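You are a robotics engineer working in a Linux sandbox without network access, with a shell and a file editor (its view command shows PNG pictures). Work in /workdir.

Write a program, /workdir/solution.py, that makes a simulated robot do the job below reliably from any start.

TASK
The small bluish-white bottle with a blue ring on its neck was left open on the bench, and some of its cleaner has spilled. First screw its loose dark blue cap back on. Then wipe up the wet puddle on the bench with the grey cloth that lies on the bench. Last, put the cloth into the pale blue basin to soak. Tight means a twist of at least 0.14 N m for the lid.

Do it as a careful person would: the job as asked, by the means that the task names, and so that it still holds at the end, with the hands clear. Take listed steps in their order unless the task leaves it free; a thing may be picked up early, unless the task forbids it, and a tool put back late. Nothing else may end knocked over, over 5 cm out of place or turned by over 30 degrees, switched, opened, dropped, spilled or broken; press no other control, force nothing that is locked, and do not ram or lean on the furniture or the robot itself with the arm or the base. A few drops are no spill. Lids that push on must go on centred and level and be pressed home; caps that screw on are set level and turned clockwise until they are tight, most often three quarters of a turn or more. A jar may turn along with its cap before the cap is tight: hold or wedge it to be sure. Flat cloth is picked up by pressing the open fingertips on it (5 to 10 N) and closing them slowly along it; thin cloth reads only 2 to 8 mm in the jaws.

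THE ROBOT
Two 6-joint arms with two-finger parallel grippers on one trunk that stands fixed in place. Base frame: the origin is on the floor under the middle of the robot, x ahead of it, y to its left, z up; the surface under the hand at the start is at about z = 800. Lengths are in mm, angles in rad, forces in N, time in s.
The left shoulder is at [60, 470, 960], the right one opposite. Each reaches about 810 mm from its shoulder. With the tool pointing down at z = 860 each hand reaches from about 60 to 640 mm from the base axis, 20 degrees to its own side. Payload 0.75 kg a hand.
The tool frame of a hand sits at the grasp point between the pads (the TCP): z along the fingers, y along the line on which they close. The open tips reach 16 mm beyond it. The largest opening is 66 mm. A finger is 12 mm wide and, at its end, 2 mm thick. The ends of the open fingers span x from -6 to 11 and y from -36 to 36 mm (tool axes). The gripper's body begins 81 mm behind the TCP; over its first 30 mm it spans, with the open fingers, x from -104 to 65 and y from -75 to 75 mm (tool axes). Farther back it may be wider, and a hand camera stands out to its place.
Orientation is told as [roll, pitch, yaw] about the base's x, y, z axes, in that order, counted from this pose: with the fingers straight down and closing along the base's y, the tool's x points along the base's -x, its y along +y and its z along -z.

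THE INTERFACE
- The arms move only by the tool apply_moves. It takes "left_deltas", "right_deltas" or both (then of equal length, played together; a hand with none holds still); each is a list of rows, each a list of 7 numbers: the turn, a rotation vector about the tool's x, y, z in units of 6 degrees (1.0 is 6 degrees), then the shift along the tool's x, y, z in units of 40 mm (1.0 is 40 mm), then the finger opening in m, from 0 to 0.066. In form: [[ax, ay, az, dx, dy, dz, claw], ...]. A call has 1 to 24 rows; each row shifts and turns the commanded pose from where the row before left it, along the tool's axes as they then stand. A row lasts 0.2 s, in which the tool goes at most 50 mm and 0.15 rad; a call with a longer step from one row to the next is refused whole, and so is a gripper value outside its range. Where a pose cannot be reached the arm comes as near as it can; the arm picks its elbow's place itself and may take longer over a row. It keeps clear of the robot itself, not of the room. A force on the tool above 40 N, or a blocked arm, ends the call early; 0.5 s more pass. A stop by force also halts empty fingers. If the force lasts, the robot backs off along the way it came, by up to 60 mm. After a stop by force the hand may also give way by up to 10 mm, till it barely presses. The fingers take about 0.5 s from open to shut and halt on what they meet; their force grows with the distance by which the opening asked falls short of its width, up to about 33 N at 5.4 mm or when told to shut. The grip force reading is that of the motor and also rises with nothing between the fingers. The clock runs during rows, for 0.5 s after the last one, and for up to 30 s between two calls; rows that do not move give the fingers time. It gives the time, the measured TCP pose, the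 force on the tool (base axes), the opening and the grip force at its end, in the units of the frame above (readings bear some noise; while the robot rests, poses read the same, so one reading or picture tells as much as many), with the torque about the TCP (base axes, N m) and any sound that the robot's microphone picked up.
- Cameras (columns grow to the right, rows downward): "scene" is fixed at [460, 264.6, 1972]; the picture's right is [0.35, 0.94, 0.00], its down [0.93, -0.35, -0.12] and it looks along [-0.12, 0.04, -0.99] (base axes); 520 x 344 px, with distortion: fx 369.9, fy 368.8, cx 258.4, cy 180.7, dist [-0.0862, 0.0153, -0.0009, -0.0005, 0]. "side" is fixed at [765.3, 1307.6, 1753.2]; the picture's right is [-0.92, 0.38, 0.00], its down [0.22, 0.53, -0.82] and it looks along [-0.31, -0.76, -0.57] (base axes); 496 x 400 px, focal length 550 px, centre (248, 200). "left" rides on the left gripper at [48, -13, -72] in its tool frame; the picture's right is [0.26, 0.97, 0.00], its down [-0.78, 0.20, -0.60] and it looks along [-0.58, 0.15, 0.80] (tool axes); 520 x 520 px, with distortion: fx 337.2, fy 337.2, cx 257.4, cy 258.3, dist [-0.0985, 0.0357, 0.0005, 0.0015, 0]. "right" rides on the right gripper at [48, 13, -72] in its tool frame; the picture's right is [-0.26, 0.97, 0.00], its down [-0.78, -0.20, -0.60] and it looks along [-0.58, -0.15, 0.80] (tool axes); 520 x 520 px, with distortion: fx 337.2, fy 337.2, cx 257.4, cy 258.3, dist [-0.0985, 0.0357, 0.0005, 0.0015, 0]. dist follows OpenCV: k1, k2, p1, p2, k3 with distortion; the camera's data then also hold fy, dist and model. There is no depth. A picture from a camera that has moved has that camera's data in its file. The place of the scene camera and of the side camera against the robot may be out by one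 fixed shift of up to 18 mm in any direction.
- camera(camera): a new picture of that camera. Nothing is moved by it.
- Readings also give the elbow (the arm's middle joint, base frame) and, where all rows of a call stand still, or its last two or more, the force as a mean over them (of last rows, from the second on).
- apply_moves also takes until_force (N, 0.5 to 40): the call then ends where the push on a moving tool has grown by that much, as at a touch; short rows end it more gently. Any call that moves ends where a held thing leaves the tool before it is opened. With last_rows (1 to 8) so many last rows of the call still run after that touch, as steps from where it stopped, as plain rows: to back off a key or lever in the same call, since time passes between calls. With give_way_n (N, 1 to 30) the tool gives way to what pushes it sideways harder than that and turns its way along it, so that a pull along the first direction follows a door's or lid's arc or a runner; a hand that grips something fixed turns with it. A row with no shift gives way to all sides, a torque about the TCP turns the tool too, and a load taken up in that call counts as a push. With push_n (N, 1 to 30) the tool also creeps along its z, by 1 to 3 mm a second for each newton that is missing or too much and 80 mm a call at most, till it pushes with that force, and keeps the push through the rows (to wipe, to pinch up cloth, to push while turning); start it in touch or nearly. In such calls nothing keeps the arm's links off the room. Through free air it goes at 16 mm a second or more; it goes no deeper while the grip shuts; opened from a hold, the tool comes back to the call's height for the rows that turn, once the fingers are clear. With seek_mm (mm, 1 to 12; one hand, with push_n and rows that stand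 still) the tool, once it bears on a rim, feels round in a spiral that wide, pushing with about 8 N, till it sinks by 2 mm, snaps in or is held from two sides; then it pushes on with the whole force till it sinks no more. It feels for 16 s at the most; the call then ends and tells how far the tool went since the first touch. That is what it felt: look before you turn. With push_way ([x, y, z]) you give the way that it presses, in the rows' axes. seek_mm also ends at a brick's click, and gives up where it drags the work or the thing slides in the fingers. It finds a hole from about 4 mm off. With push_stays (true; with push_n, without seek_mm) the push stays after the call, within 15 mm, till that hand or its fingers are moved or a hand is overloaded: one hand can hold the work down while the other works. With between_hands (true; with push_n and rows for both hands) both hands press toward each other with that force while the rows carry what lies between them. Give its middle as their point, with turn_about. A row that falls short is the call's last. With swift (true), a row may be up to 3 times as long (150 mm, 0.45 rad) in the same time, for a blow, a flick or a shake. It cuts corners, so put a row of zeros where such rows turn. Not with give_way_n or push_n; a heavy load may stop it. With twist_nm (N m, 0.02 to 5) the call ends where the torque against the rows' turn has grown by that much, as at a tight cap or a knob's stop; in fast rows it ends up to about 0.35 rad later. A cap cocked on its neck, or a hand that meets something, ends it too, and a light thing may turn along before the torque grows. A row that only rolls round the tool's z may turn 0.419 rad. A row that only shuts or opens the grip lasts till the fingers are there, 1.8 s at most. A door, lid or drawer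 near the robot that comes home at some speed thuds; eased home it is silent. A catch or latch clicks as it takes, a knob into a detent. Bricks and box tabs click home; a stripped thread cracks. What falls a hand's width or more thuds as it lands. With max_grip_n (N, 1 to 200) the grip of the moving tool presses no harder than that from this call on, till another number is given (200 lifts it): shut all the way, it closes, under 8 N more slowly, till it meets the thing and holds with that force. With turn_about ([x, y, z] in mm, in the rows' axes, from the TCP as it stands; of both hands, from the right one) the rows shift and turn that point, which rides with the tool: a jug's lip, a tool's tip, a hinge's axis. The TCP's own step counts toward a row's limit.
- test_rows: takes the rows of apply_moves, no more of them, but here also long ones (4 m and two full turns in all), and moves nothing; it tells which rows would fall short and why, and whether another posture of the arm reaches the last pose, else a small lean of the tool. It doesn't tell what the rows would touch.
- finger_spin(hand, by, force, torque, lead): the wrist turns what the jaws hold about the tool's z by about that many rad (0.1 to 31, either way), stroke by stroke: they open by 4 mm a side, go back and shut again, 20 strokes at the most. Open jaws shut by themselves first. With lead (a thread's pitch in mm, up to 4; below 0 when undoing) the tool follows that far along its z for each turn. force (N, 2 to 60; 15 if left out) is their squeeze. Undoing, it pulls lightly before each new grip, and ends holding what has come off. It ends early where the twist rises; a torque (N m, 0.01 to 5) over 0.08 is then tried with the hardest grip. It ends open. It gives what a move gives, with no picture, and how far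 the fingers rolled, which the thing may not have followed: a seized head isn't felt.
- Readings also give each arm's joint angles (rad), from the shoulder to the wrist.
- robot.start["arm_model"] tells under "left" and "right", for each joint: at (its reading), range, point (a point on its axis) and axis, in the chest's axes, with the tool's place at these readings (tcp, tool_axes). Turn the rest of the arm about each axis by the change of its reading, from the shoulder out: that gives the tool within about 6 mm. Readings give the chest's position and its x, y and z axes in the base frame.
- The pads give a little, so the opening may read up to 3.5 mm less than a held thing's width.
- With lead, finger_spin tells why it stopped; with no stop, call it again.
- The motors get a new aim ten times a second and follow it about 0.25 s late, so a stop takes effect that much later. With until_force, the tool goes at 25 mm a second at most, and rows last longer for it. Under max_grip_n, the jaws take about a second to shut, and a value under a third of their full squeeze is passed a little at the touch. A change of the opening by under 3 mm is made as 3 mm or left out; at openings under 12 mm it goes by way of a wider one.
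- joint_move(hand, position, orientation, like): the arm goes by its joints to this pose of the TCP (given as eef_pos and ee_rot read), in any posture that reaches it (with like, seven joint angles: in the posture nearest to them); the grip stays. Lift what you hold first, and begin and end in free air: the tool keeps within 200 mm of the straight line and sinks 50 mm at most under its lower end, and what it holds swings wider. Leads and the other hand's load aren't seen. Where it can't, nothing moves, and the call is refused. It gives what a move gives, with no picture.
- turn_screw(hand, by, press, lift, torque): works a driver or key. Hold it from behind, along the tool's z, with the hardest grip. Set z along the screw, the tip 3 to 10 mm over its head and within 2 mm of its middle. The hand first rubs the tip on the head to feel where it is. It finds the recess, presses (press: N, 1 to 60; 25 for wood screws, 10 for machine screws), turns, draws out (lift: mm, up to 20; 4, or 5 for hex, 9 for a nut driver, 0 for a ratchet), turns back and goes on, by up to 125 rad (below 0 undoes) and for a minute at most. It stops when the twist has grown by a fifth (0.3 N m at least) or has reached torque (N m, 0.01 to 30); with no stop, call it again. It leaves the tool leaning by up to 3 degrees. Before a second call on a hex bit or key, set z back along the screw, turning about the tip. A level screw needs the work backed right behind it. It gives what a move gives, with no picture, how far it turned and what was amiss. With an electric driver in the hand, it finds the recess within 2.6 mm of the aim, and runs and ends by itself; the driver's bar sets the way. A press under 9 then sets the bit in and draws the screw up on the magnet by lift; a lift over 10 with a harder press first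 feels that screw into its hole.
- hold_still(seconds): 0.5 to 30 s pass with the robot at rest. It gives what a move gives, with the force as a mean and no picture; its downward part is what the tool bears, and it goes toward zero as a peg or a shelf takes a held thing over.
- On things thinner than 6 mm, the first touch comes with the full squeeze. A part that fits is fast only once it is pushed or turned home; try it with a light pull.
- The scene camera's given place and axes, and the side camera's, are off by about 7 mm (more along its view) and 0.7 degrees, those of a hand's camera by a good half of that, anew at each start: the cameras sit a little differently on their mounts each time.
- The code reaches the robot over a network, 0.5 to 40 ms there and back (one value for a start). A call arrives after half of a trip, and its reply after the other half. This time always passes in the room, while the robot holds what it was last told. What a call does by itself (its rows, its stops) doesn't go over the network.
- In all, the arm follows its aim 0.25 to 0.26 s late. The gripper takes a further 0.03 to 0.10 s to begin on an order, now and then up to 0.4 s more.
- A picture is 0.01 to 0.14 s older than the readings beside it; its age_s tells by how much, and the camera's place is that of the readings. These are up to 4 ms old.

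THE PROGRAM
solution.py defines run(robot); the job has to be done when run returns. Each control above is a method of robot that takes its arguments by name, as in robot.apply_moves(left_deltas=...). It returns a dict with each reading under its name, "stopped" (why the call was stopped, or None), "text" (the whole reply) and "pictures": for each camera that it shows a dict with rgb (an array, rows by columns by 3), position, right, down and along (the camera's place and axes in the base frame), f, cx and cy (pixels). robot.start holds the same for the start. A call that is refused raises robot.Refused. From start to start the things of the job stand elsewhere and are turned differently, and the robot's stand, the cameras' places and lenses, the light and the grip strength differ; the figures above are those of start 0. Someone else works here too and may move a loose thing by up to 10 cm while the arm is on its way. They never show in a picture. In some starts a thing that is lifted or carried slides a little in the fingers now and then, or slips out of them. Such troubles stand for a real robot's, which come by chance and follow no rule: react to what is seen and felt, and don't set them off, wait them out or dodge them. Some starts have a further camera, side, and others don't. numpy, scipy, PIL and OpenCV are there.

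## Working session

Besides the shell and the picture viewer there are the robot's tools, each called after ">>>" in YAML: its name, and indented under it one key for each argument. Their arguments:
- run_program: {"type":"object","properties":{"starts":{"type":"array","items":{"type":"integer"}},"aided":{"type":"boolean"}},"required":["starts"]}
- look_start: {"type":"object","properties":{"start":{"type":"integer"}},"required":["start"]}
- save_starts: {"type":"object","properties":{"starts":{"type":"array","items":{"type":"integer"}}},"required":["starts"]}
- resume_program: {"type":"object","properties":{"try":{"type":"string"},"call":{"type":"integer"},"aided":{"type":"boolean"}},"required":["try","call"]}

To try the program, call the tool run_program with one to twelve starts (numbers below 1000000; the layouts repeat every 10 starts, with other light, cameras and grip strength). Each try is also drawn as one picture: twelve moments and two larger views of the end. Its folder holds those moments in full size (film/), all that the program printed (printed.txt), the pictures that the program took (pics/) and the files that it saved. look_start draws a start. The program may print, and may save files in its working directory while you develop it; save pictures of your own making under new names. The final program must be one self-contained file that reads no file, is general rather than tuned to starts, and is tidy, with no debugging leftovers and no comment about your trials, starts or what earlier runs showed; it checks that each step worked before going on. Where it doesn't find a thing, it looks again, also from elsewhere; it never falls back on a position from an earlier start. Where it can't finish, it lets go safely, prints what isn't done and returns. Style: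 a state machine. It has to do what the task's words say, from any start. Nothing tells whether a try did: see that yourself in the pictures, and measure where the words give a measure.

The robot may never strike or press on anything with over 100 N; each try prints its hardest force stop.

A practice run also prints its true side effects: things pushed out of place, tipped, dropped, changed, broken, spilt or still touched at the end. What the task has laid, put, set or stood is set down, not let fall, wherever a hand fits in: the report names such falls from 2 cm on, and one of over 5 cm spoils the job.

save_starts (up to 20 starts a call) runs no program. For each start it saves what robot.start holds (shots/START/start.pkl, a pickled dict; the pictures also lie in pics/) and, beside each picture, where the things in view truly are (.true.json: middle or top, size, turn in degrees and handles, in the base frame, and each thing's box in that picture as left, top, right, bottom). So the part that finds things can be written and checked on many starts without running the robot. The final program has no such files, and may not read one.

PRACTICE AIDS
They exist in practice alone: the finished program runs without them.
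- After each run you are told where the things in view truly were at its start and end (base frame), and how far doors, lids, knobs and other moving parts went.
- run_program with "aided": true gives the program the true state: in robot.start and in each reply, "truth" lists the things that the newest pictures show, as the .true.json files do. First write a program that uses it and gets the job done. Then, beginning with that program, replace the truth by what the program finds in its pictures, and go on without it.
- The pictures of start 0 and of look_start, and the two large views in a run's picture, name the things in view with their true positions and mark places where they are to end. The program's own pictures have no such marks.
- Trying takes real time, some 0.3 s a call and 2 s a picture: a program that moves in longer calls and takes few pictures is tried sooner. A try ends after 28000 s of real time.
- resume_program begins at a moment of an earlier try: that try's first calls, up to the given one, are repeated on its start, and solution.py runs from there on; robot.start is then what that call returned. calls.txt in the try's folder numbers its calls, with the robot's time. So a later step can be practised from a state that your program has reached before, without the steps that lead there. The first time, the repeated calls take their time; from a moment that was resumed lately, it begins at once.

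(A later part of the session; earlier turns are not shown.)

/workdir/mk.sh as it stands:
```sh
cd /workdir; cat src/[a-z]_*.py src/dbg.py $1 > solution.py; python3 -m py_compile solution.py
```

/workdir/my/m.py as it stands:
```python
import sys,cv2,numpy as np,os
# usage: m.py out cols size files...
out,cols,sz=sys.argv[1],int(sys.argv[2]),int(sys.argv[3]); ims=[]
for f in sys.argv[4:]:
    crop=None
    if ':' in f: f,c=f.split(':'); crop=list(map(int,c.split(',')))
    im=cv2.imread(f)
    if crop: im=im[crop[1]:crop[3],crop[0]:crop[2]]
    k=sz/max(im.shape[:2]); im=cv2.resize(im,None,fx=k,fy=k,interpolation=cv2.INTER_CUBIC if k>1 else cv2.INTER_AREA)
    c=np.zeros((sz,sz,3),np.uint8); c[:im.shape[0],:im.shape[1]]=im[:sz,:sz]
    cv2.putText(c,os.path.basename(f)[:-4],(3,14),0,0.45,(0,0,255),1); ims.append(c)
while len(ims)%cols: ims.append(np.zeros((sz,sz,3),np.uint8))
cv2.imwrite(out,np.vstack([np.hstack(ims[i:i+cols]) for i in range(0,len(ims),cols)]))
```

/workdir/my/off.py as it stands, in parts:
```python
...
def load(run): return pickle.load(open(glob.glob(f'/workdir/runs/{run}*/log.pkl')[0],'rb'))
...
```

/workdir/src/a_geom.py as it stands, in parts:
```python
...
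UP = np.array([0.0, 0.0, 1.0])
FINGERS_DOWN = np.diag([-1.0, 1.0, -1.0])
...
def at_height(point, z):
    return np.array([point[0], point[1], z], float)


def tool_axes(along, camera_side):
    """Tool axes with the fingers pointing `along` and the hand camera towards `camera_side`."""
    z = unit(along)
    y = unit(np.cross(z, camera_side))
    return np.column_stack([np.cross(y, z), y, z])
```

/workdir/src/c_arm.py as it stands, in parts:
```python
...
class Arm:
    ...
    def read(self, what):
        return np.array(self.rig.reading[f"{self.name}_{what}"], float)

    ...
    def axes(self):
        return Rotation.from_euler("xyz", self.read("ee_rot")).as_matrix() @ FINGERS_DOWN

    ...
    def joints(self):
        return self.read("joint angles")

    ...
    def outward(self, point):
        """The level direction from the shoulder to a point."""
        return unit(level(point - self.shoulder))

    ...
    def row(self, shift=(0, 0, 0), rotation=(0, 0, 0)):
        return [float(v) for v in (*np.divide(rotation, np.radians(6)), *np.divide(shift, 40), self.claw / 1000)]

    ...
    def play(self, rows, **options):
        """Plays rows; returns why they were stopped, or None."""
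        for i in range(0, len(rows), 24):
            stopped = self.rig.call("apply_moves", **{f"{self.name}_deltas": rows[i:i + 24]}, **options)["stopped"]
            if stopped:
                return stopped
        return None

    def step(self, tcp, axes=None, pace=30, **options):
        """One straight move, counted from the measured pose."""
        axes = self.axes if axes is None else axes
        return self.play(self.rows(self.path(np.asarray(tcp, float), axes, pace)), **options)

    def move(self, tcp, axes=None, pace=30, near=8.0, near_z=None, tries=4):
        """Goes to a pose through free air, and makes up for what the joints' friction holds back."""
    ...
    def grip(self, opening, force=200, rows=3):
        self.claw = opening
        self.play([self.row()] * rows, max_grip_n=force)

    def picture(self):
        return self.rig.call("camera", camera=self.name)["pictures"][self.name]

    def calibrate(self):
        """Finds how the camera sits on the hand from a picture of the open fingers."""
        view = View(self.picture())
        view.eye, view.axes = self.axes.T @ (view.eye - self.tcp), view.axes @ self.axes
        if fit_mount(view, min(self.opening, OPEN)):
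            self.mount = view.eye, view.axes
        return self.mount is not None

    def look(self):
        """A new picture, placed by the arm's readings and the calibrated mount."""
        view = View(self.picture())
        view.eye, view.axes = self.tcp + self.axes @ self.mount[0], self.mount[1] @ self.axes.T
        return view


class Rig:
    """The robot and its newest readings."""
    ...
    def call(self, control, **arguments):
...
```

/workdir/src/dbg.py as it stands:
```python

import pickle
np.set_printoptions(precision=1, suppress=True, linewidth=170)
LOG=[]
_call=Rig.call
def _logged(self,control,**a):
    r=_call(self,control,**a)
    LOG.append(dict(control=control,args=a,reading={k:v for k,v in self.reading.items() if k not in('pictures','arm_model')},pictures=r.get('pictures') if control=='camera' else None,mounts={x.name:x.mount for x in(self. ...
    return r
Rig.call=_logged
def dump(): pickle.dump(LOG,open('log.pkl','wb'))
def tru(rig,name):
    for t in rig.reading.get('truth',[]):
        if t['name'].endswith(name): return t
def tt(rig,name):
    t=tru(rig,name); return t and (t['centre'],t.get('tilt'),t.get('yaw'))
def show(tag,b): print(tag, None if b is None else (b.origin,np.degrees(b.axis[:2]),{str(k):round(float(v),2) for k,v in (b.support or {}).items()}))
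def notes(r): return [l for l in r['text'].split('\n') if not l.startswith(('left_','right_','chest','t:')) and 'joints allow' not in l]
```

View /workdir/runs/010_start0/film.png

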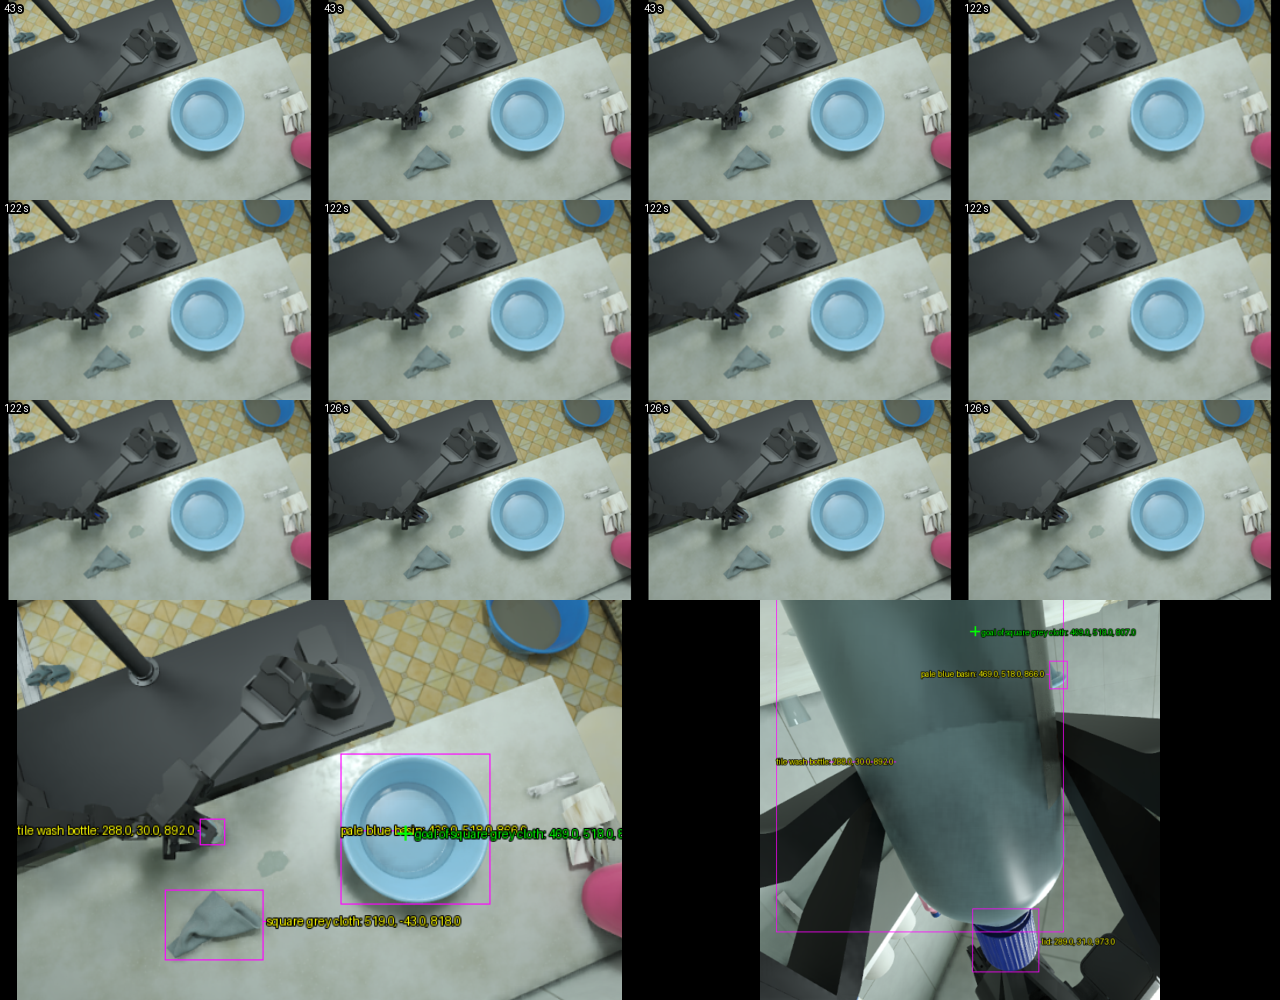

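```bash
cd /workdir && cat > my/e7.py <<'EOF'
def run(robot):
    try: main(robot)
    finally: dump()
def main(robot):
    rig=Rig(robot); L,R=rig.left,rig.right; L.claw=0; R.claw=0
    def st(tag): print(tag,rig.reading['t'],L.tcp,round(L.joints[6],3),L.opening,L.read('ft_force'),round(float(L.axes[:,2]@L.read('ft_torque')),3),round(float(R.read('ft_torque')[2]),3),tt(rig,'lid'),tt(rig,'bottle'),rig.reading['stopped'],notes(rig.reading))
    L.picture(); st('start')
    L.play([L.row(rotation=(0,0,0.15))]*12,push_n=4,twist_nm=0.25); st('turn')
    L.grip(45); st('open')
    L.play([L.row(rotation=(0,0,-0.4))]*13); st('back')
    L.grip(0,200,5); st('shut')
    for i in range(3):
        L.play([L.row(rotation=(0,0,0.15))]*5); st('turn')
    for i in range(26):
        L.play([L.row(rotation=(0,0,0.06))]); st('turn')
    R.picture()
EOF
sh mk.sh my/e7.py
```

```text
(no output)
```

>>> resume_program:
  try: "runs/008_start0"
  call: 44
  aided: true

```text
start 0: the program ran to its end; ended at 77 s after 35 calls; force stops 0; side effects: tile wash is still touched; tile wash/cap is still touched; picture: runs/011_start0/film.png
truly, at the start (base frame, mm): tile wash bottle middle [286.0, 29.0, 891.0], turned -147.0 degrees; square grey cloth middle [519.0, -43.0, 818.0], its own corners [[547.0, 30.0, 803.0], [478.0, -51.0, 803.0], [532.0, -192.0, 803.0], [433.0, -22.0, 804.0]], 33% lying open; pale blue basin middle [469.0, 518.0, 866.0], turned -17.0 degrees; lid middle [310.0, 170.0, 814.0], turned -90.0 degrees
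truly, at the end (base frame, mm): tile wash bottle middle [285.0, 25.0, 893.0], turned -165.0 degrees; square grey cloth middle [519.0, -43.0, 818.0], its own corners [[547.0, 30.0, 803.0], [478.0, -51.0, 803.0], [532.0, -192.0, 803.0], [433.0, -22.0, 804.0]], 33% lying open; pale blue basin middle [469.0, 518.0, 866.0], turned -17.0 degrees; lid middle [288.0, 32.0, 974.0], turned -107.0 degrees
 [292.1  37.1 975.1] -0.379 26.4 [-6.1  5.9 -0.4] -0.314 -0.2 ([286.0, 35.0, 973.0], 2, -84.0) ([286.0, 32.0, 892.0], 2, -147.0) None []
turn 65.3 [292.   37.1 975. ] -0.442 26.4 [ 0.7 -6.9  3.8] -0.335 -0.16 ([287.0, 35.0, 973.0], 2, -87.0) ([286.0, 32.0, 892.0], 2, -147.0) None []
turn 66.2 [292.   38.  975.1] -0.494 26.4 [-4.3  1.8  0.3] -0.411 -0.27 ([287.0, 36.0, 973.0], 3, -89.0) ([287.0, 32.0, 892.0], 3, -147.0) None []
turn 66.9 [292.5  38.2 975. ] -0.55 26.4 [ 0.8 -8.5  3.8] -0.571 -0.4 ([288.0, 36.0, 973.0], 3, -90.0) ([287.0, 32.0, 892.0], 3, -148.0) None []
turn 67.6 [292.5  38.2 975.1] -0.609 26.4 [-3.7  2.6  0.8] -0.548 -0.5 ([288.0, 35.0, 973.0], 3, -92.0) ([287.0, 31.0, 893.0], 3, -149.0) None []
turn 68.4 [292.5  38.1 975.1] -0.668 26.0 [-4.6  1.8 -1.7] -0.567 -0.42 ([288.0, 35.0, 973.0], 3, -94.0) ([287.0, 30.0, 893.0], 3, -151.0) None []
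turn 69.2 [292.6  37.8 975. ] -0.717 26.0 [ 1.8 -8.7  4.3] -0.674 -0.53 ([288.0, 35.0, 974.0], 3, -95.0) ([287.0, 30.0, 893.0], 4, -153.0) None []
turn 69.9 [292.6  37.6 974.9] -0.775 26.4 [  1.8 -10.    5. ] -0.743 -0.59 ([288.0, 34.0, 974.0], 4, -97.0) ([287.0, 29.0, 893.0], 4, -154.0) None []
turn 71.1 [292.2  36.8 974.8] -0.843 26.0 [  3.8 -16.5   8.7] -0.635 -0.6 ([288.0, 33.0, 974.0], 4, -100.0) ([286.0, 28.0, 893.0], 4, -158.0) None []
turn 71.8 [291.2  36.5 975.2] -0.904 26.0 [  1.5 -12.8   5.2] -0.617 -0.62 ([287.0, 32.0, 974.0], 4, -104.0) ([285.0, 27.0, 893.0], 4, -162.0) None []
turn 72.5 [291.2  36.5 975.2] -0.951 26.4 [ 0.1 -9.9  4.3] -0.767 -0.79 ([287.0, 32.0, 974.0], 4, -105.0) ([285.0, 26.0, 893.0], 5, -163.0) None []
turn 73.2 [291.5  36.6 975.3] -1.014 26.4 [-3.1 -4.   0.7] -0.743 -0.61 ([288.0, 32.0, 974.0], 5, -107.0) ([285.0, 26.0, 893.0], 5, -165.0) None []
turn 74.0 [292.2  37.  975.1] -1.08 26.4 [-2.2 -2.9  0.9] -0.642 -0.59 ([288.0, 32.0, 974.0], 5, -107.0) ([285.0, 26.0, 893.0], 5, -165.0) None []
turn 74.8 [292.8  37.6 975.2] -1.15 26.4 [-5.1  3.4 -0.6] -0.555 -0.61 ([288.0, 32.0, 974.0], 5, -107.0) ([285.0, 26.0, 893.0], 5, -165.0) None []
turn 75.5 [293.6  38.2 975.3] -1.213 26.4 [ 0.7 -9.2  5.2] -0.523 -0.51 ([289.0, 32.0, 974.0], 5, -107.0) ([285.0, 25.0, 893.0], 5, -165.0) None []
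turn 76.2 [294.3  38.6 975. ] -1.271 26.0 [-2.6 -1.4  1.5] -0.438 -0.52 ([289.0, 31.0, 974.0], 5, -107.0) ([286.0, 25.0, 893.0], 5, -165.0) None []
turn 77.0 [294.5  39.1 975.3] -1.332 26.0 [-8.8 12.7 -0.3] -0.55 -0.54 ([288.0, 32.0, 974.0], 5, -107.0) ([285.0, 25.0, 893.0], 5, -165.0) None []
```

```bash
cd /workdir && cat runs/011_start0/printed.txt | cut -c1-260
```

```text
start 43.3 [295.2  38.9 981.2] -0.958 26.4 [  9.1 -19.4   8.8] 0.04 0.02 ([290.0, 30.0, 976.0], 1, -179.0) ([289.0, 30.0, 892.0], 0, -147.0) None ['taken']
turn 46.3 [294.7  37.  979.9] -2.747 26.4 [  8.8 -20.7  13.6] -0.063 0.05 ([288.0, 32.0, 975.0], 1, 78.0) ([288.0, 31.0, 892.0], 1, -147.0) None []
open 47.6 [296.1  39.6 978.2] -2.756 45.3 [ 2.2 -5.3  4.9] -0.055 0.08 ([289.0, 32.0, 975.0], 1, 78.0) ([289.0, 30.0, 892.0], 1, -147.0) None []
back 50.8 [296.3  40.9 976.3] 2.431 45.3 [-1.1  2.9  1.5] 0.005 0.08 ([290.0, 31.0, 975.0], 1, 78.0) ([289.0, 30.0, 892.0], 1, -147.0) None []
shut 52.5 [295.8  40.7 976.3] 2.44 26.4 [-6.4  8.8 -0.2] 0.034 0.04 ([291.0, 31.0, 975.0], 1, 78.0) ([290.0, 30.0, 892.0], 1, -147.0) None []
turn 54.0 [296.1  40.3 975.8] 1.705 26.4 [ 1.5 -4.6  4.4] -0.033 -0.06 ([289.0, 31.0, 974.0], 1, 36.0) ([289.0, 30.0, 892.0], 1, -147.0) None []
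turn 55.5 [294.9  39.4 975.5] 0.956 26.4 [-0.3 -0.9  0.1] -0.078 -0.17 ([287.0, 33.0, 974.0], 1, -8.0) ([286.0, 32.0, 892.0], 1, -147.0) None []
turn 57.0 [293.4  37.7 975.4] 0.201 26.4 [-0.2 -4.8  1.2] -0.051 -0.18 ([286.0, 34.0, 973.0], 1, -51.0) ([286.0, 32.0, 892.0], 2, -147.0) None []
turn 57.8 [293.4  37.5 975.3] 0.141 26.4 [  4.5 -13.2   5.7] -0.045 0.05 ([286.0, 34.0, 973.0], 2, -54.0) ([286.0, 32.0, 892.0], 2, -147.0) None []
turn 58.5 [293.2  37.3 975.3] 0.087 26.4 [-2.  -0.6  0.3] -0.065 -0.06 ([286.0, 34.0, 973.0], 1, -57.0) ([286.0, 32.0, 892.0], 2, -147.0) None []
turn 59.2 [293.   37.2 975.3] 0.028 26.4 [-2.  -0.9 -0.4] -0.094 -0.13 ([286.0, 34.0, 973.0], 1, -61.0) ([286.0, 32.0, 892.0], 2, -147.0) None []
turn 60.1 [292.7  37.5 975.3] -0.037 26.4 [ 3.4 -9.9  4.2] -0.113 -0.05 ([286.0, 35.0, 973.0], 2, -64.0) ([286.0, 32.0, 892.0], 2, -147.0) None []
turn 60.8 [292.5  37.4 975.3] -0.098 26.4 [-0.2 -7.5  3.5] -0.164 -0.08 ([286.0, 35.0, 973.0], 2, -68.0) ([286.0, 32.0, 892.0], 2, -147.0) None []
turn 61.5 [292.4  37.4 975.2] -0.154 26.4 [-0.7 -7.1  3.2] -0.194 -0.04 ([286.0, 35.0, 973.0], 2, -71.0) ([286.0, 32.0, 892.0], 2, -147.0) None []
turn 62.5 [292.3  37.3 975.2] -0.209 26.4 [-2.7 -0.6  0.3] -0.23 -0.07 ([286.0, 35.0, 973.0], 2, -74.0) ([286.0, 32.0, 892.0], 2, -147.0) None []
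turn 63.2 [292.2  37.3 975.2] -0.264 26.4 [-6.4  6.5  0.6] -0.284 -0.16 ([286.0, 35.0, 973.0], 2, -77.0) ([286.0, 32.0, 892.0], 2, -147.0) None []
turn 63.9 [292.2  37.2 975.1] -0.323 26.4 [-5.7  5.9 -0.4] -0.314 -0.15 ([286.0, 35.0, 973.0], 2, -81.0) ([286.0, 32.0, 892.0], 2, -147.0) None []
turn 64.6 [292.1  37.1 975.1] -0.379 26.4 [-6.1  5.9 -0.4] -0.314 -0.2 ([286.0, 35.0, 973.0], 2, -84.0) ([286.0, 32.0, 892.0], 2, -147.0) None []
turn 65.3 [292.   37.1 975. ] -0.442 26.4 [ 0.7 -6.9  3.8] -0.335 -0.16 ([287.0, 35.0, 973.0], 2, -87.0) ([286.0, 32.0, 892.0], 2, -147.0) None []
turn 66.2 [292.   38.  975.1] -0.494 26.4 [-4.3  1.8  0.3] -0.411 -0.27 ([287.0, 36.0, 973.0], 3, -89.0) ([287.0, 32.0, 892.0], 3, -147.0) None []
turn 66.9 [292.5  38.2 975. ] -0.55 26.4 [ 0.8 -8.5  3.8] -0.571 -0.4 ([288.0, 36.0, 973.0], 3, -90.0) ([287.0, 32.0, 892.0], 3, -148.0) None []
turn 67.6 [292.5  38.2 975.1] -0.609 26.4 [-3.7  2.6  0.8] -0.548 -0.5 ([288.0, 35.0, 973.0], 3, -92.0) ([287.0, 31.0, 893.0], 3, -149.0) None []
turn 68.4 [292.5  38.1 975.1] -0.668 26.0 [-4.6  1.8 -1.7] -0.567 -0.42 ([288.0, 35.0, 973.0], 3, -94.0) ([287.0, 30.0, 893.0], 3, -151.0) None []
turn 69.2 [292.6  37.8 975. ] -0.717 26.0 [ 1.8 -8.7  4.3] -0.674 -0.53 ([288.0, 35.0, 974.0], 3, -95.0) ([287.0, 30.0, 893.0], 4, -153.0) None []
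turn 69.9 [292.6  37.6 974.9] -0.775 26.4 [  1.8 -10.    5. ] -0.743 -0.59 ([288.0, 34.0, 974.0], 4, -97.0) ([287.0, 29.0, 893.0], 4, -154.0) None []
turn 71.1 [292.2  36.8 974.8] -0.843 26.0 [  3.8 -16.5   8.7] -0.635 -0.6 ([288.0, 33.0, 974.0], 4, -100.0) ([286.0, 28.0, 893.0], 4, -158.0) None []
turn 71.8 [291.2  36.5 975.2] -0.904 26.0 [  1.5 -12.8   5.2] -0.617 -0.62 ([287.0, 32.0, 974.0], 4, -104.0) ([285.0, 27.0, 893.0], 4, -162.0) None []
turn 72.5 [291.2  36.5 975.2] -0.951 26.4 [ 0.1 -9.9  4.3] -0.767 -0.79 ([287.0, 32.0, 974.0], 4, -105.0) ([285.0, 26.0, 893.0], 5, -163.0) None []
turn 73.2 [291.5  36.6 975.3] -1.014 26.4 [-3.1 -4.   0.7] -0.743 -0.61 ([288.0, 32.0, 974.0], 5, -107.0) ([285.0, 26.0, 893.0], 5, -165.0) None []
turn 74.0 [292.2  37.  975.1] -1.08 26.4 [-2.2 -2.9  0.9] -0.642 -0.59 ([288.0, 32.0, 974.0], 5, -107.0) ([285.0, 26.0, 893.0], 5, -165.0) None []
turn 74.8 [292.8  37.6 975.2] -1.15 26.4 [-5.1  3.4 -0.6] -0.555 -0.61 ([288.0, 32.0, 974.0], 5, -107.0) ([285.0, 26.0, 893.0], 5, -165.0) None []
turn 75.5 [293.6  38.2 975.3] -1.213 26.4 [ 0.7 -9.2  5.2] -0.523 -0.51 ([289.0, 32.0, 974.0], 5, -107.0) ([285.0, 25.0, 893.0], 5, -165.0) None []
turn 76.2 [294.3  38.6 975. ] -1.271 26.0 [-2.6 -1.4  1.5] -0.438 -0.52 ([289.0, 31.0, 974.0], 5, -107.0) ([286.0, 25.0, 893.0], 5, -165.0) None []
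turn 77.0 [294.5  39.1 975.3] -1.332 26.0 [-8.8 12.7 -0.3] -0.55 -0.54 ([288.0, 32.0, 974.0], 5, -107.0) ([285.0, 25.0, 893.0], 5, -165.0) None []
```

```bash
cd /workdir && cat > my/lay.py <<'EOF'
import json,glob,numpy as np
for s in range(10):
    T={}
    for f in glob.glob(f'/workdir/shots/{s}/pics/*.true.json')+glob.glob(f'/workdir/shots/{s+10}/pics/*.true.json'):
        for t in json.load(open(f))['things']: T[t['name'].split()[-1]]=t
    if not T: continue
    c=lambda n: np.array(T[n]['centre'][:2]) if n in T else np.array([np.nan]*2)
    sp=lambda p,s: round(float(np.hypot(p[0]-60,p[1]-s*470)))
    print(s,'bottle',c('bottle'),sp(c('bottle'),1),sp(c('bottle'),-1),'cap',c('lid'),'cloth',c('cloth'),sp(c('cloth'),1),sp(c('cloth'),-1),'basin',c('basin'),T['cloth']['corners'])
EOF
python3 my/lay.py; python3 my/m.py my/a.png 3 520 $(for s in 0 1 2 4 5 6 7 8 9; do echo shots/$s/pics/*scene.png; done)
```

```text
0 bottle [286.  29.] 496 548 cap [310. 170.] cloth [519. -43.] 688 627 basin [469. 518.] [[565.0, -179.0, 806.0], [561.0, 70.0, 822.0], [488.0, 35.0, 806.0], [532.0, -193.0, 803.0]]
1 bottle [297.  35.] 495 558 cap [310. 120.] cloth [519. -93.] 726 594 basin [479. 462.] [[565.0, -229.0, 806.0], [561.0, 20.0, 822.0], [488.0, -14.0, 806.0], [532.0, -242.0, 803.0]]
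2 bottle [300.   9.] 520 536 cap [310. 120.] cloth [519. -93.] 726 594 basin [441. 473.] [[565.0, -229.0, 806.0], [561.0, 20.0, 822.0], [488.0, -14.0, 806.0], [532.0, -242.0, 803.0]]
4 bottle [289.  17.] 508 538 cap [360. 120.] cloth [569. -93.] 759 633 basin [424. 459.] [[615.0, -229.0, 806.0], [611.0, 20.0, 822.0], [538.0, -14.0, 806.0], [582.0, -242.0, 803.0]]
5 bottle [314.  76.] 469 602 cap [310. 170.] cloth [519. -43.] 688 627 basin [511. 402.] [[565.0, -179.0, 806.0], [561.0, 70.0, 822.0], [488.0, 36.0, 806.0], [532.0, -192.0, 803.0]]
6 bottle [266.  71.] 449 579 cap [310. 170.] cloth [519. -43.] 688 627 basin [575. 470.] [[565.0, -179.0, 806.0], [561.0, 70.0, 822.0], [488.0, 36.0, 806.0], [532.0, -192.0, 803.0]]
7 bottle [381. -53.] 614 526 cap [310. 120.] cloth [519. -93.] 726 594 basin [426. 436.] [[565.0, -229.0, 806.0], [561.0, 20.0, 822.0], [488.0, -15.0, 806.0], [532.0, -243.0, 803.0]]
8 bottle [322.  -5.] 542 534 cap [310. 120.] cloth [519. -93.] 726 594 basin [406. 482.] [[565.0, -229.0, 806.0], [561.0, 20.0, 822.0], [488.0, -14.0, 806.0], [532.0, -242.0, 803.0]]
9 bottle [328.  17.] 526 556 cap [360. 170.] cloth [569. -43.] 723 664 basin [464. 461.] [[615.0, -179.0, 806.0], [611.0, 70.0, 822.0], [538.0, 36.0, 806.0], [582.0, -192.0, 803.0]]
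```

View /workdir/my/a.png

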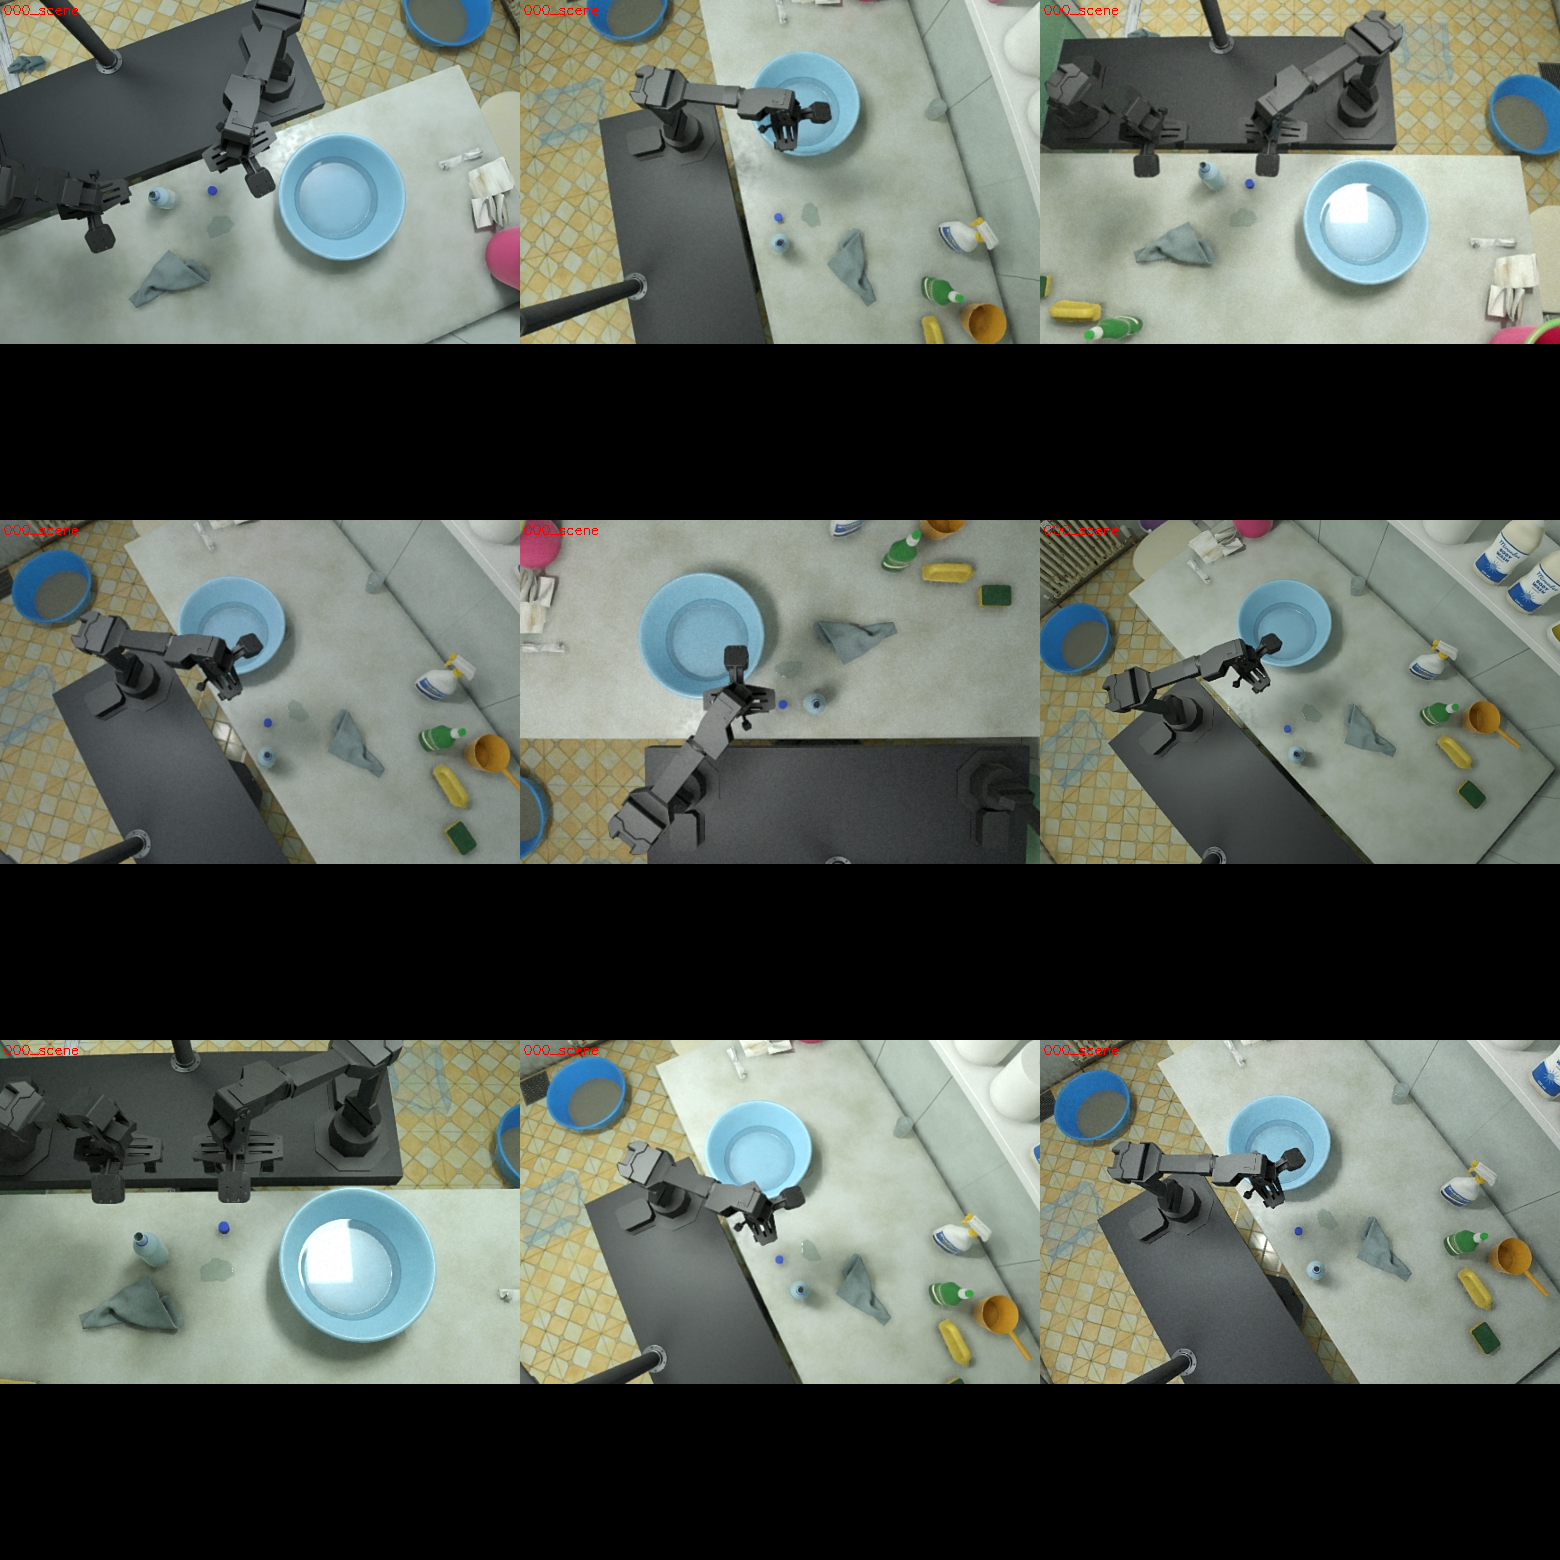

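```bash
cd /workdir && cat > my/e8.py <<'EOF'
def run(robot):
    try: main(robot)
    finally: dump()
def main(robot):
    rig=Rig(robot); L,R=rig.left,rig.right
    def st(tag):
        c=tru(rig,'cloth'); print(tag,rig.reading['t'],L.tcp,L.opening,L.read('grasp_force'),L.read('ft_force'),c and (c['centre'],c['top_z']),rig.reading['stopped'],notes(rig.reading))
    def cams():
        rig.call('camera',camera='scene'); rig.call('camera',camera='side'); L.picture()
    G=at_height(tru(rig,'cloth')['centre'],800)+[0,30,0]; P=at_height(tru(rig,'lid')['centre'],800)+[90,-20,0]
    R.move(np.array([250,-450,1120.]),FINGERS_DOWN)
    out=L.outward(G)
    L.move(at_height(G-out*220,1060),tool_axes(-UP,-out)); print(L.calibrate()); 
    t=0.55; ax=tool_axes(out*np.sin(t)-UP*np.cos(t),-out)
    L.move(G+UP*120-out*20,ax); L.look(); st('above')
    L.move(G+UP*70,ax,near=4,near_z=12); st('above')
    L.step(G-UP*15,ax,pace=5,until_force=6); st('touch'); cams()
    way=(L.axes.T@-UP).tolist()
    L.play([L.row()]*4,push_n=7,push_way=way); st('push')
    rows=[]
    for o in np.linspace(60,0,11): L.claw=o; rows.append(L.row())
    L.play(rows+[L.row()]*3,push_n=7,push_way=way); st('shut'); cams()
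    L.move(L.tcp+UP*60-out*20,ax); st('lift'); cams()
    L.move(at_height(P+[60,-40,0],1000),tool_axes(-UP,-out)); st('lift'); cams()
EOF
sh mk.sh my/e8.py
```

```text
(no output)
```

>>> run_program:
  starts: [0]
  aided: true

```text
start 0: the program ran to its end; ended at 21 s after 24 calls; force stops 0; side effects: bench rag is still touched; picture: runs/012_start0/film.png
truly, at the start (base frame, mm): tile wash bottle middle [286.0, 29.0, 891.0], turned -147.0 degrees; square grey cloth middle [519.0, -43.0, 818.0], its own corners [[547.0, 30.0, 803.0], [478.0, -51.0, 803.0], [532.0, -192.0, 803.0], [433.0, -22.0, 804.0]], 33% lying open; pale blue basin middle [469.0, 518.0, 866.0], turned -17.0 degrees; lid middle [310.0, 170.0, 814.0], turned -90.0 degrees
truly, at the end (base frame, mm): tile wash bottle middle [286.0, 29.0, 891.0], turned -147.0 degrees; square grey cloth middle [442.0, 104.0, 962.0], its own corners [[406.0, 178.0, 897.0], [416.0, 109.0, 946.0], [437.0, 69.0, 832.0], [369.0, 131.0, 997.0]], 17% lying open; pale blue basin middle [469.0, 518.0, 866.0], turned -17.0 degrees; lid middle [310.0, 170.0, 814.0], turned -90.0 degrees; spray bottle trigger middle [857.0, 4.0, 1025.0], turned to -0.0 degrees (shut 0.0, open 20.0); washing-up liquid middle [750.0, -180.0, 912.0], turned -100.0 degrees
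truly, parts that move: spray bottle trigger turns from 0 (shut) to 20 (open) degrees: -0 at the start, -0 to -0 on the way, -0 at the end
True
above 7.6 [505.1  -0.8 918.2] 66.0 0.0 [-16.2  17.1  -0.2] ([519.0, -43.0, 818.0], 846.0) None ['taken']
above 8.6 [517.2 -14.1 869.3] 66.0 0.1 [-17.4  19.7   1.2] ([519.0, -43.0, 818.0], 846.0) None []
touch 10.4 [518.9 -15.8 849.5] 66.0 0.1 [-11.8  12.2  -3.4] ([519.0, -43.0, 818.0], 846.0) stopped in row 6 (left hand): the force on the tool changed by as much as was asked; the commanded pose now lies on the row's line, as far along as the tool got ["stopped in row 6 (left hand): the force on the tool changed by as much as was asked; the commanded pose now lies on the row's line, as far along as the tool got"]
push 11.8 [520.2 -17.  849.1] 66.0 0.1 [-8.4  8.7  1.4] ([519.0, -43.0, 818.0], 846.0) None []
shut 17.1 [524.6 -21.2 824.7] 18.6 29.7 [-4.4  5.1 10.6] ([523.0, -43.0, 813.0], 845.0) None []
lift 19.2 [509.   -4.5 878.5] 18.0 27.0 [ 5.5 -4.2 -8.4] ([509.0, -23.0, 847.0], 897.0) None []
lift 21.1 [ 458.   107.9 1005.9] 17.7 26.0 [-0.8  0.1 -8.6] ([443.0, 104.0, 961.0], 1037.0) None []
```

```bash
cd /workdir && ls runs/012_start0/pics/*.png; python3 my/m.py my/a.png 4 400 runs/012_start0/pics/*_left.png $(ls runs/012_start0/pics/*_side.png)
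```

```text
runs/012_start0/pics/000_left.png
runs/012_start0/pics/000_right.png
runs/012_start0/pics/000_scene.png
runs/012_start0/pics/000_side.png
runs/012_start0/pics/004_left.png
runs/012_start0/pics/006_left.png
runs/012_start0/pics/010_scene.png
runs/012_start0/pics/011_side.png
runs/012_start0/pics/012_left.png
runs/012_start0/pics/016_scene.png
runs/012_start0/pics/017_side.png
runs/012_start0/pics/018_left.png
runs/012_start0/pics/021_scene.png
runs/012_start0/pics/022_side.png
runs/012_start0/pics/023_left.png
runs/012_start0/pics/025_scene.png
runs/012_start0/pics/026_side.png
runs/012_start0/pics/027_left.png
```

View /workdir/my/a.png

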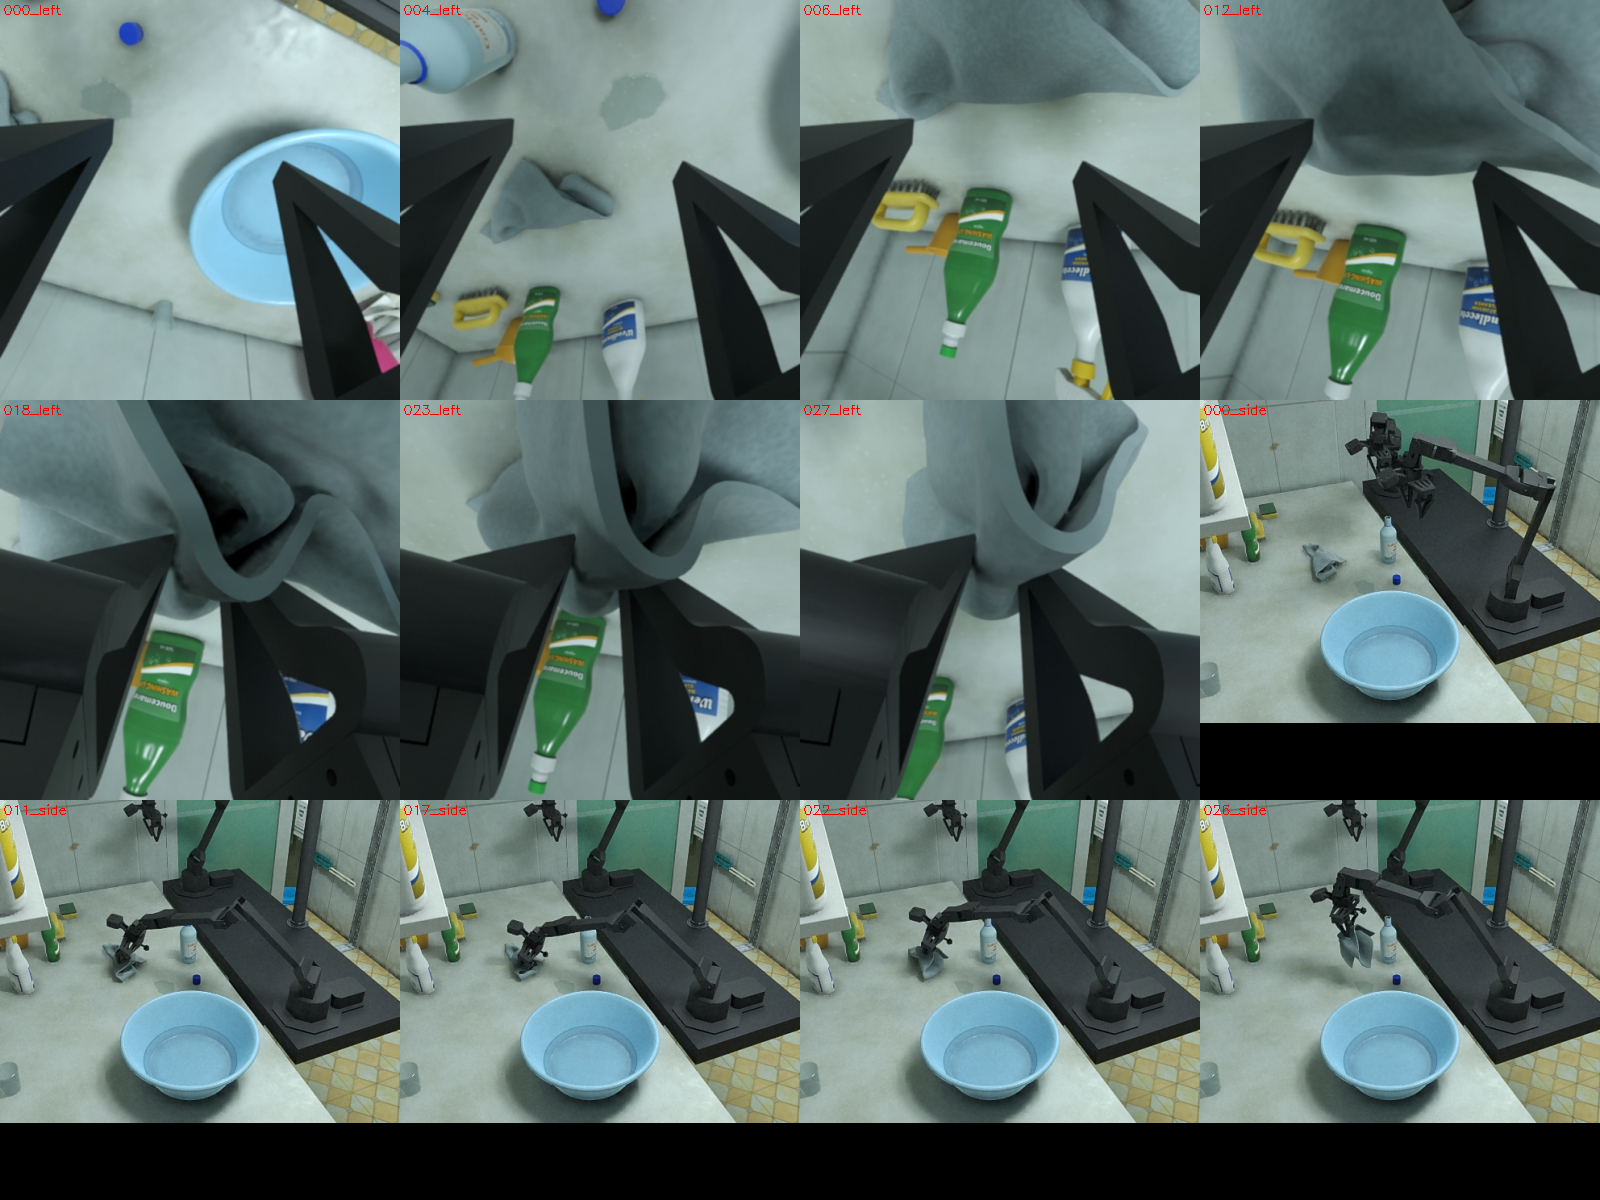

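```bash
cd /workdir && cat > my/e9.py <<'EOF'
def run(robot):
    try: main(robot)
    finally: dump()
def main(robot):
    rig=Rig(robot); L,R=rig.left,rig.right; L.claw=0
    def st(tag):
        c=tru(rig,'cloth'); print(tag,rig.reading['t'],L.tcp,L.opening,L.read('grasp_force'),L.read('ft_force'),c and (c['centre'],c['top_z']),rig.reading['stopped'],notes(rig.reading))
    def cams():
        rig.call('camera',camera='scene'); rig.call('camera',camera='side'); L.picture()
    P=np.array([400,150,800.]); out=L.outward(P); ax=tool_axes(-UP,-out)
    L.move(P+[70,0,200],ax); 
    L.move(P+[70,0,70],ax,pace=15); st('low'); cams()
    for i in range(3):
        L.play([L.row()]*10,push_n=5); st('push')
    cams()
    L.step(L.tcp+[-120,0,0],pace=8,push_n=5); st('stroke'); cams()
    L.move(at_height(L.tcp,1020),pace=20); st('up')
    L.move(np.array([300,350,1150.])); cams()
EOF
sh mk.sh my/e9.py
```

```text
(no output)
```

>>> resume_program:
  try: "runs/012_start0"
  call: 24
  aided: true

```text
start 0: the program ran to its end; ended at 43 s after 22 calls; force stops 0; side effects: bench rag is still touched; picture: runs/013_start0/film.png
truly, at the start (base frame, mm): tile wash bottle middle [286.0, 29.0, 891.0], turned -147.0 degrees; square grey cloth middle [519.0, -43.0, 818.0], its own corners [[547.0, 30.0, 803.0], [478.0, -51.0, 803.0], [532.0, -192.0, 803.0], [433.0, -22.0, 804.0]], 33% lying open; pale blue basin middle [469.0, 518.0, 866.0], turned -17.0 degrees; lid middle [310.0, 170.0, 814.0], turned -90.0 degrees
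truly, at the end (base frame, mm): tile wash bottle middle [286.0, 29.0, 891.0], turned -147.0 degrees; square grey cloth middle [289.0, 350.0, 1106.0], its own corners [[263.0, 404.0, 1029.0], [264.0, 351.0, 1086.0], [301.0, 332.0, 976.0], [211.0, 368.0, 1136.0]], 14% lying open; pale blue basin middle [469.0, 518.0, 866.0], turned -17.0 degrees; lid middle [268.0, 176.0, 814.0], turned -99.0 degrees
truly, parts that move: spray bottle trigger turns from 0 (shut) to 20 (open) degrees: -0 at the start, -0 to -0 on the way, -0 at the end
low 25.5 [471.5 153.2 867.4] 17.4 25.5 [-3.6  3.6  3.2] ([459.0, 146.0, 836.0], 898.0) None []
push 28.1 [472.3 151.7 840.1] 17.4 24.8 [1.5 0.  7.9] ([460.0, 145.0, 820.0], 870.0) None []
push 30.6 [472.8 151.3 836.9] 17.4 24.9 [2.  0.2 8.9] ([460.0, 145.0, 819.0], 868.0) None []
push 33.2 [472.6 151.4 836.1] 17.4 24.5 [-1.4  1.8 10. ] ([460.0, 145.0, 818.0], 867.0) None []
stroke 37.0 [359.9 151.  832.2] 17.1 24.3 [13.7 -9.8 11.8] ([357.0, 143.0, 818.0], 862.0) None []
up 40.5 [ 358.4  148.9 1019.3] 17.1 25.0 [ 0.5 -1.9 -7.4] ([346.0, 143.0, 973.0], 1048.0) None []
```

```bash
cd /workdir && d=runs/013_start0; python3 my/m.py my/a.png 4 400 $(ls $d/pics/*_left.png | tail -4) $(ls $d/pics/*_side.png| tail -4 | sed 's/$/:60,60,340,340/') $(ls $d/pics/*_scene.png| tail -4 | sed 's/$/:120,140,320,340/')
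```

```text
(no output)
```

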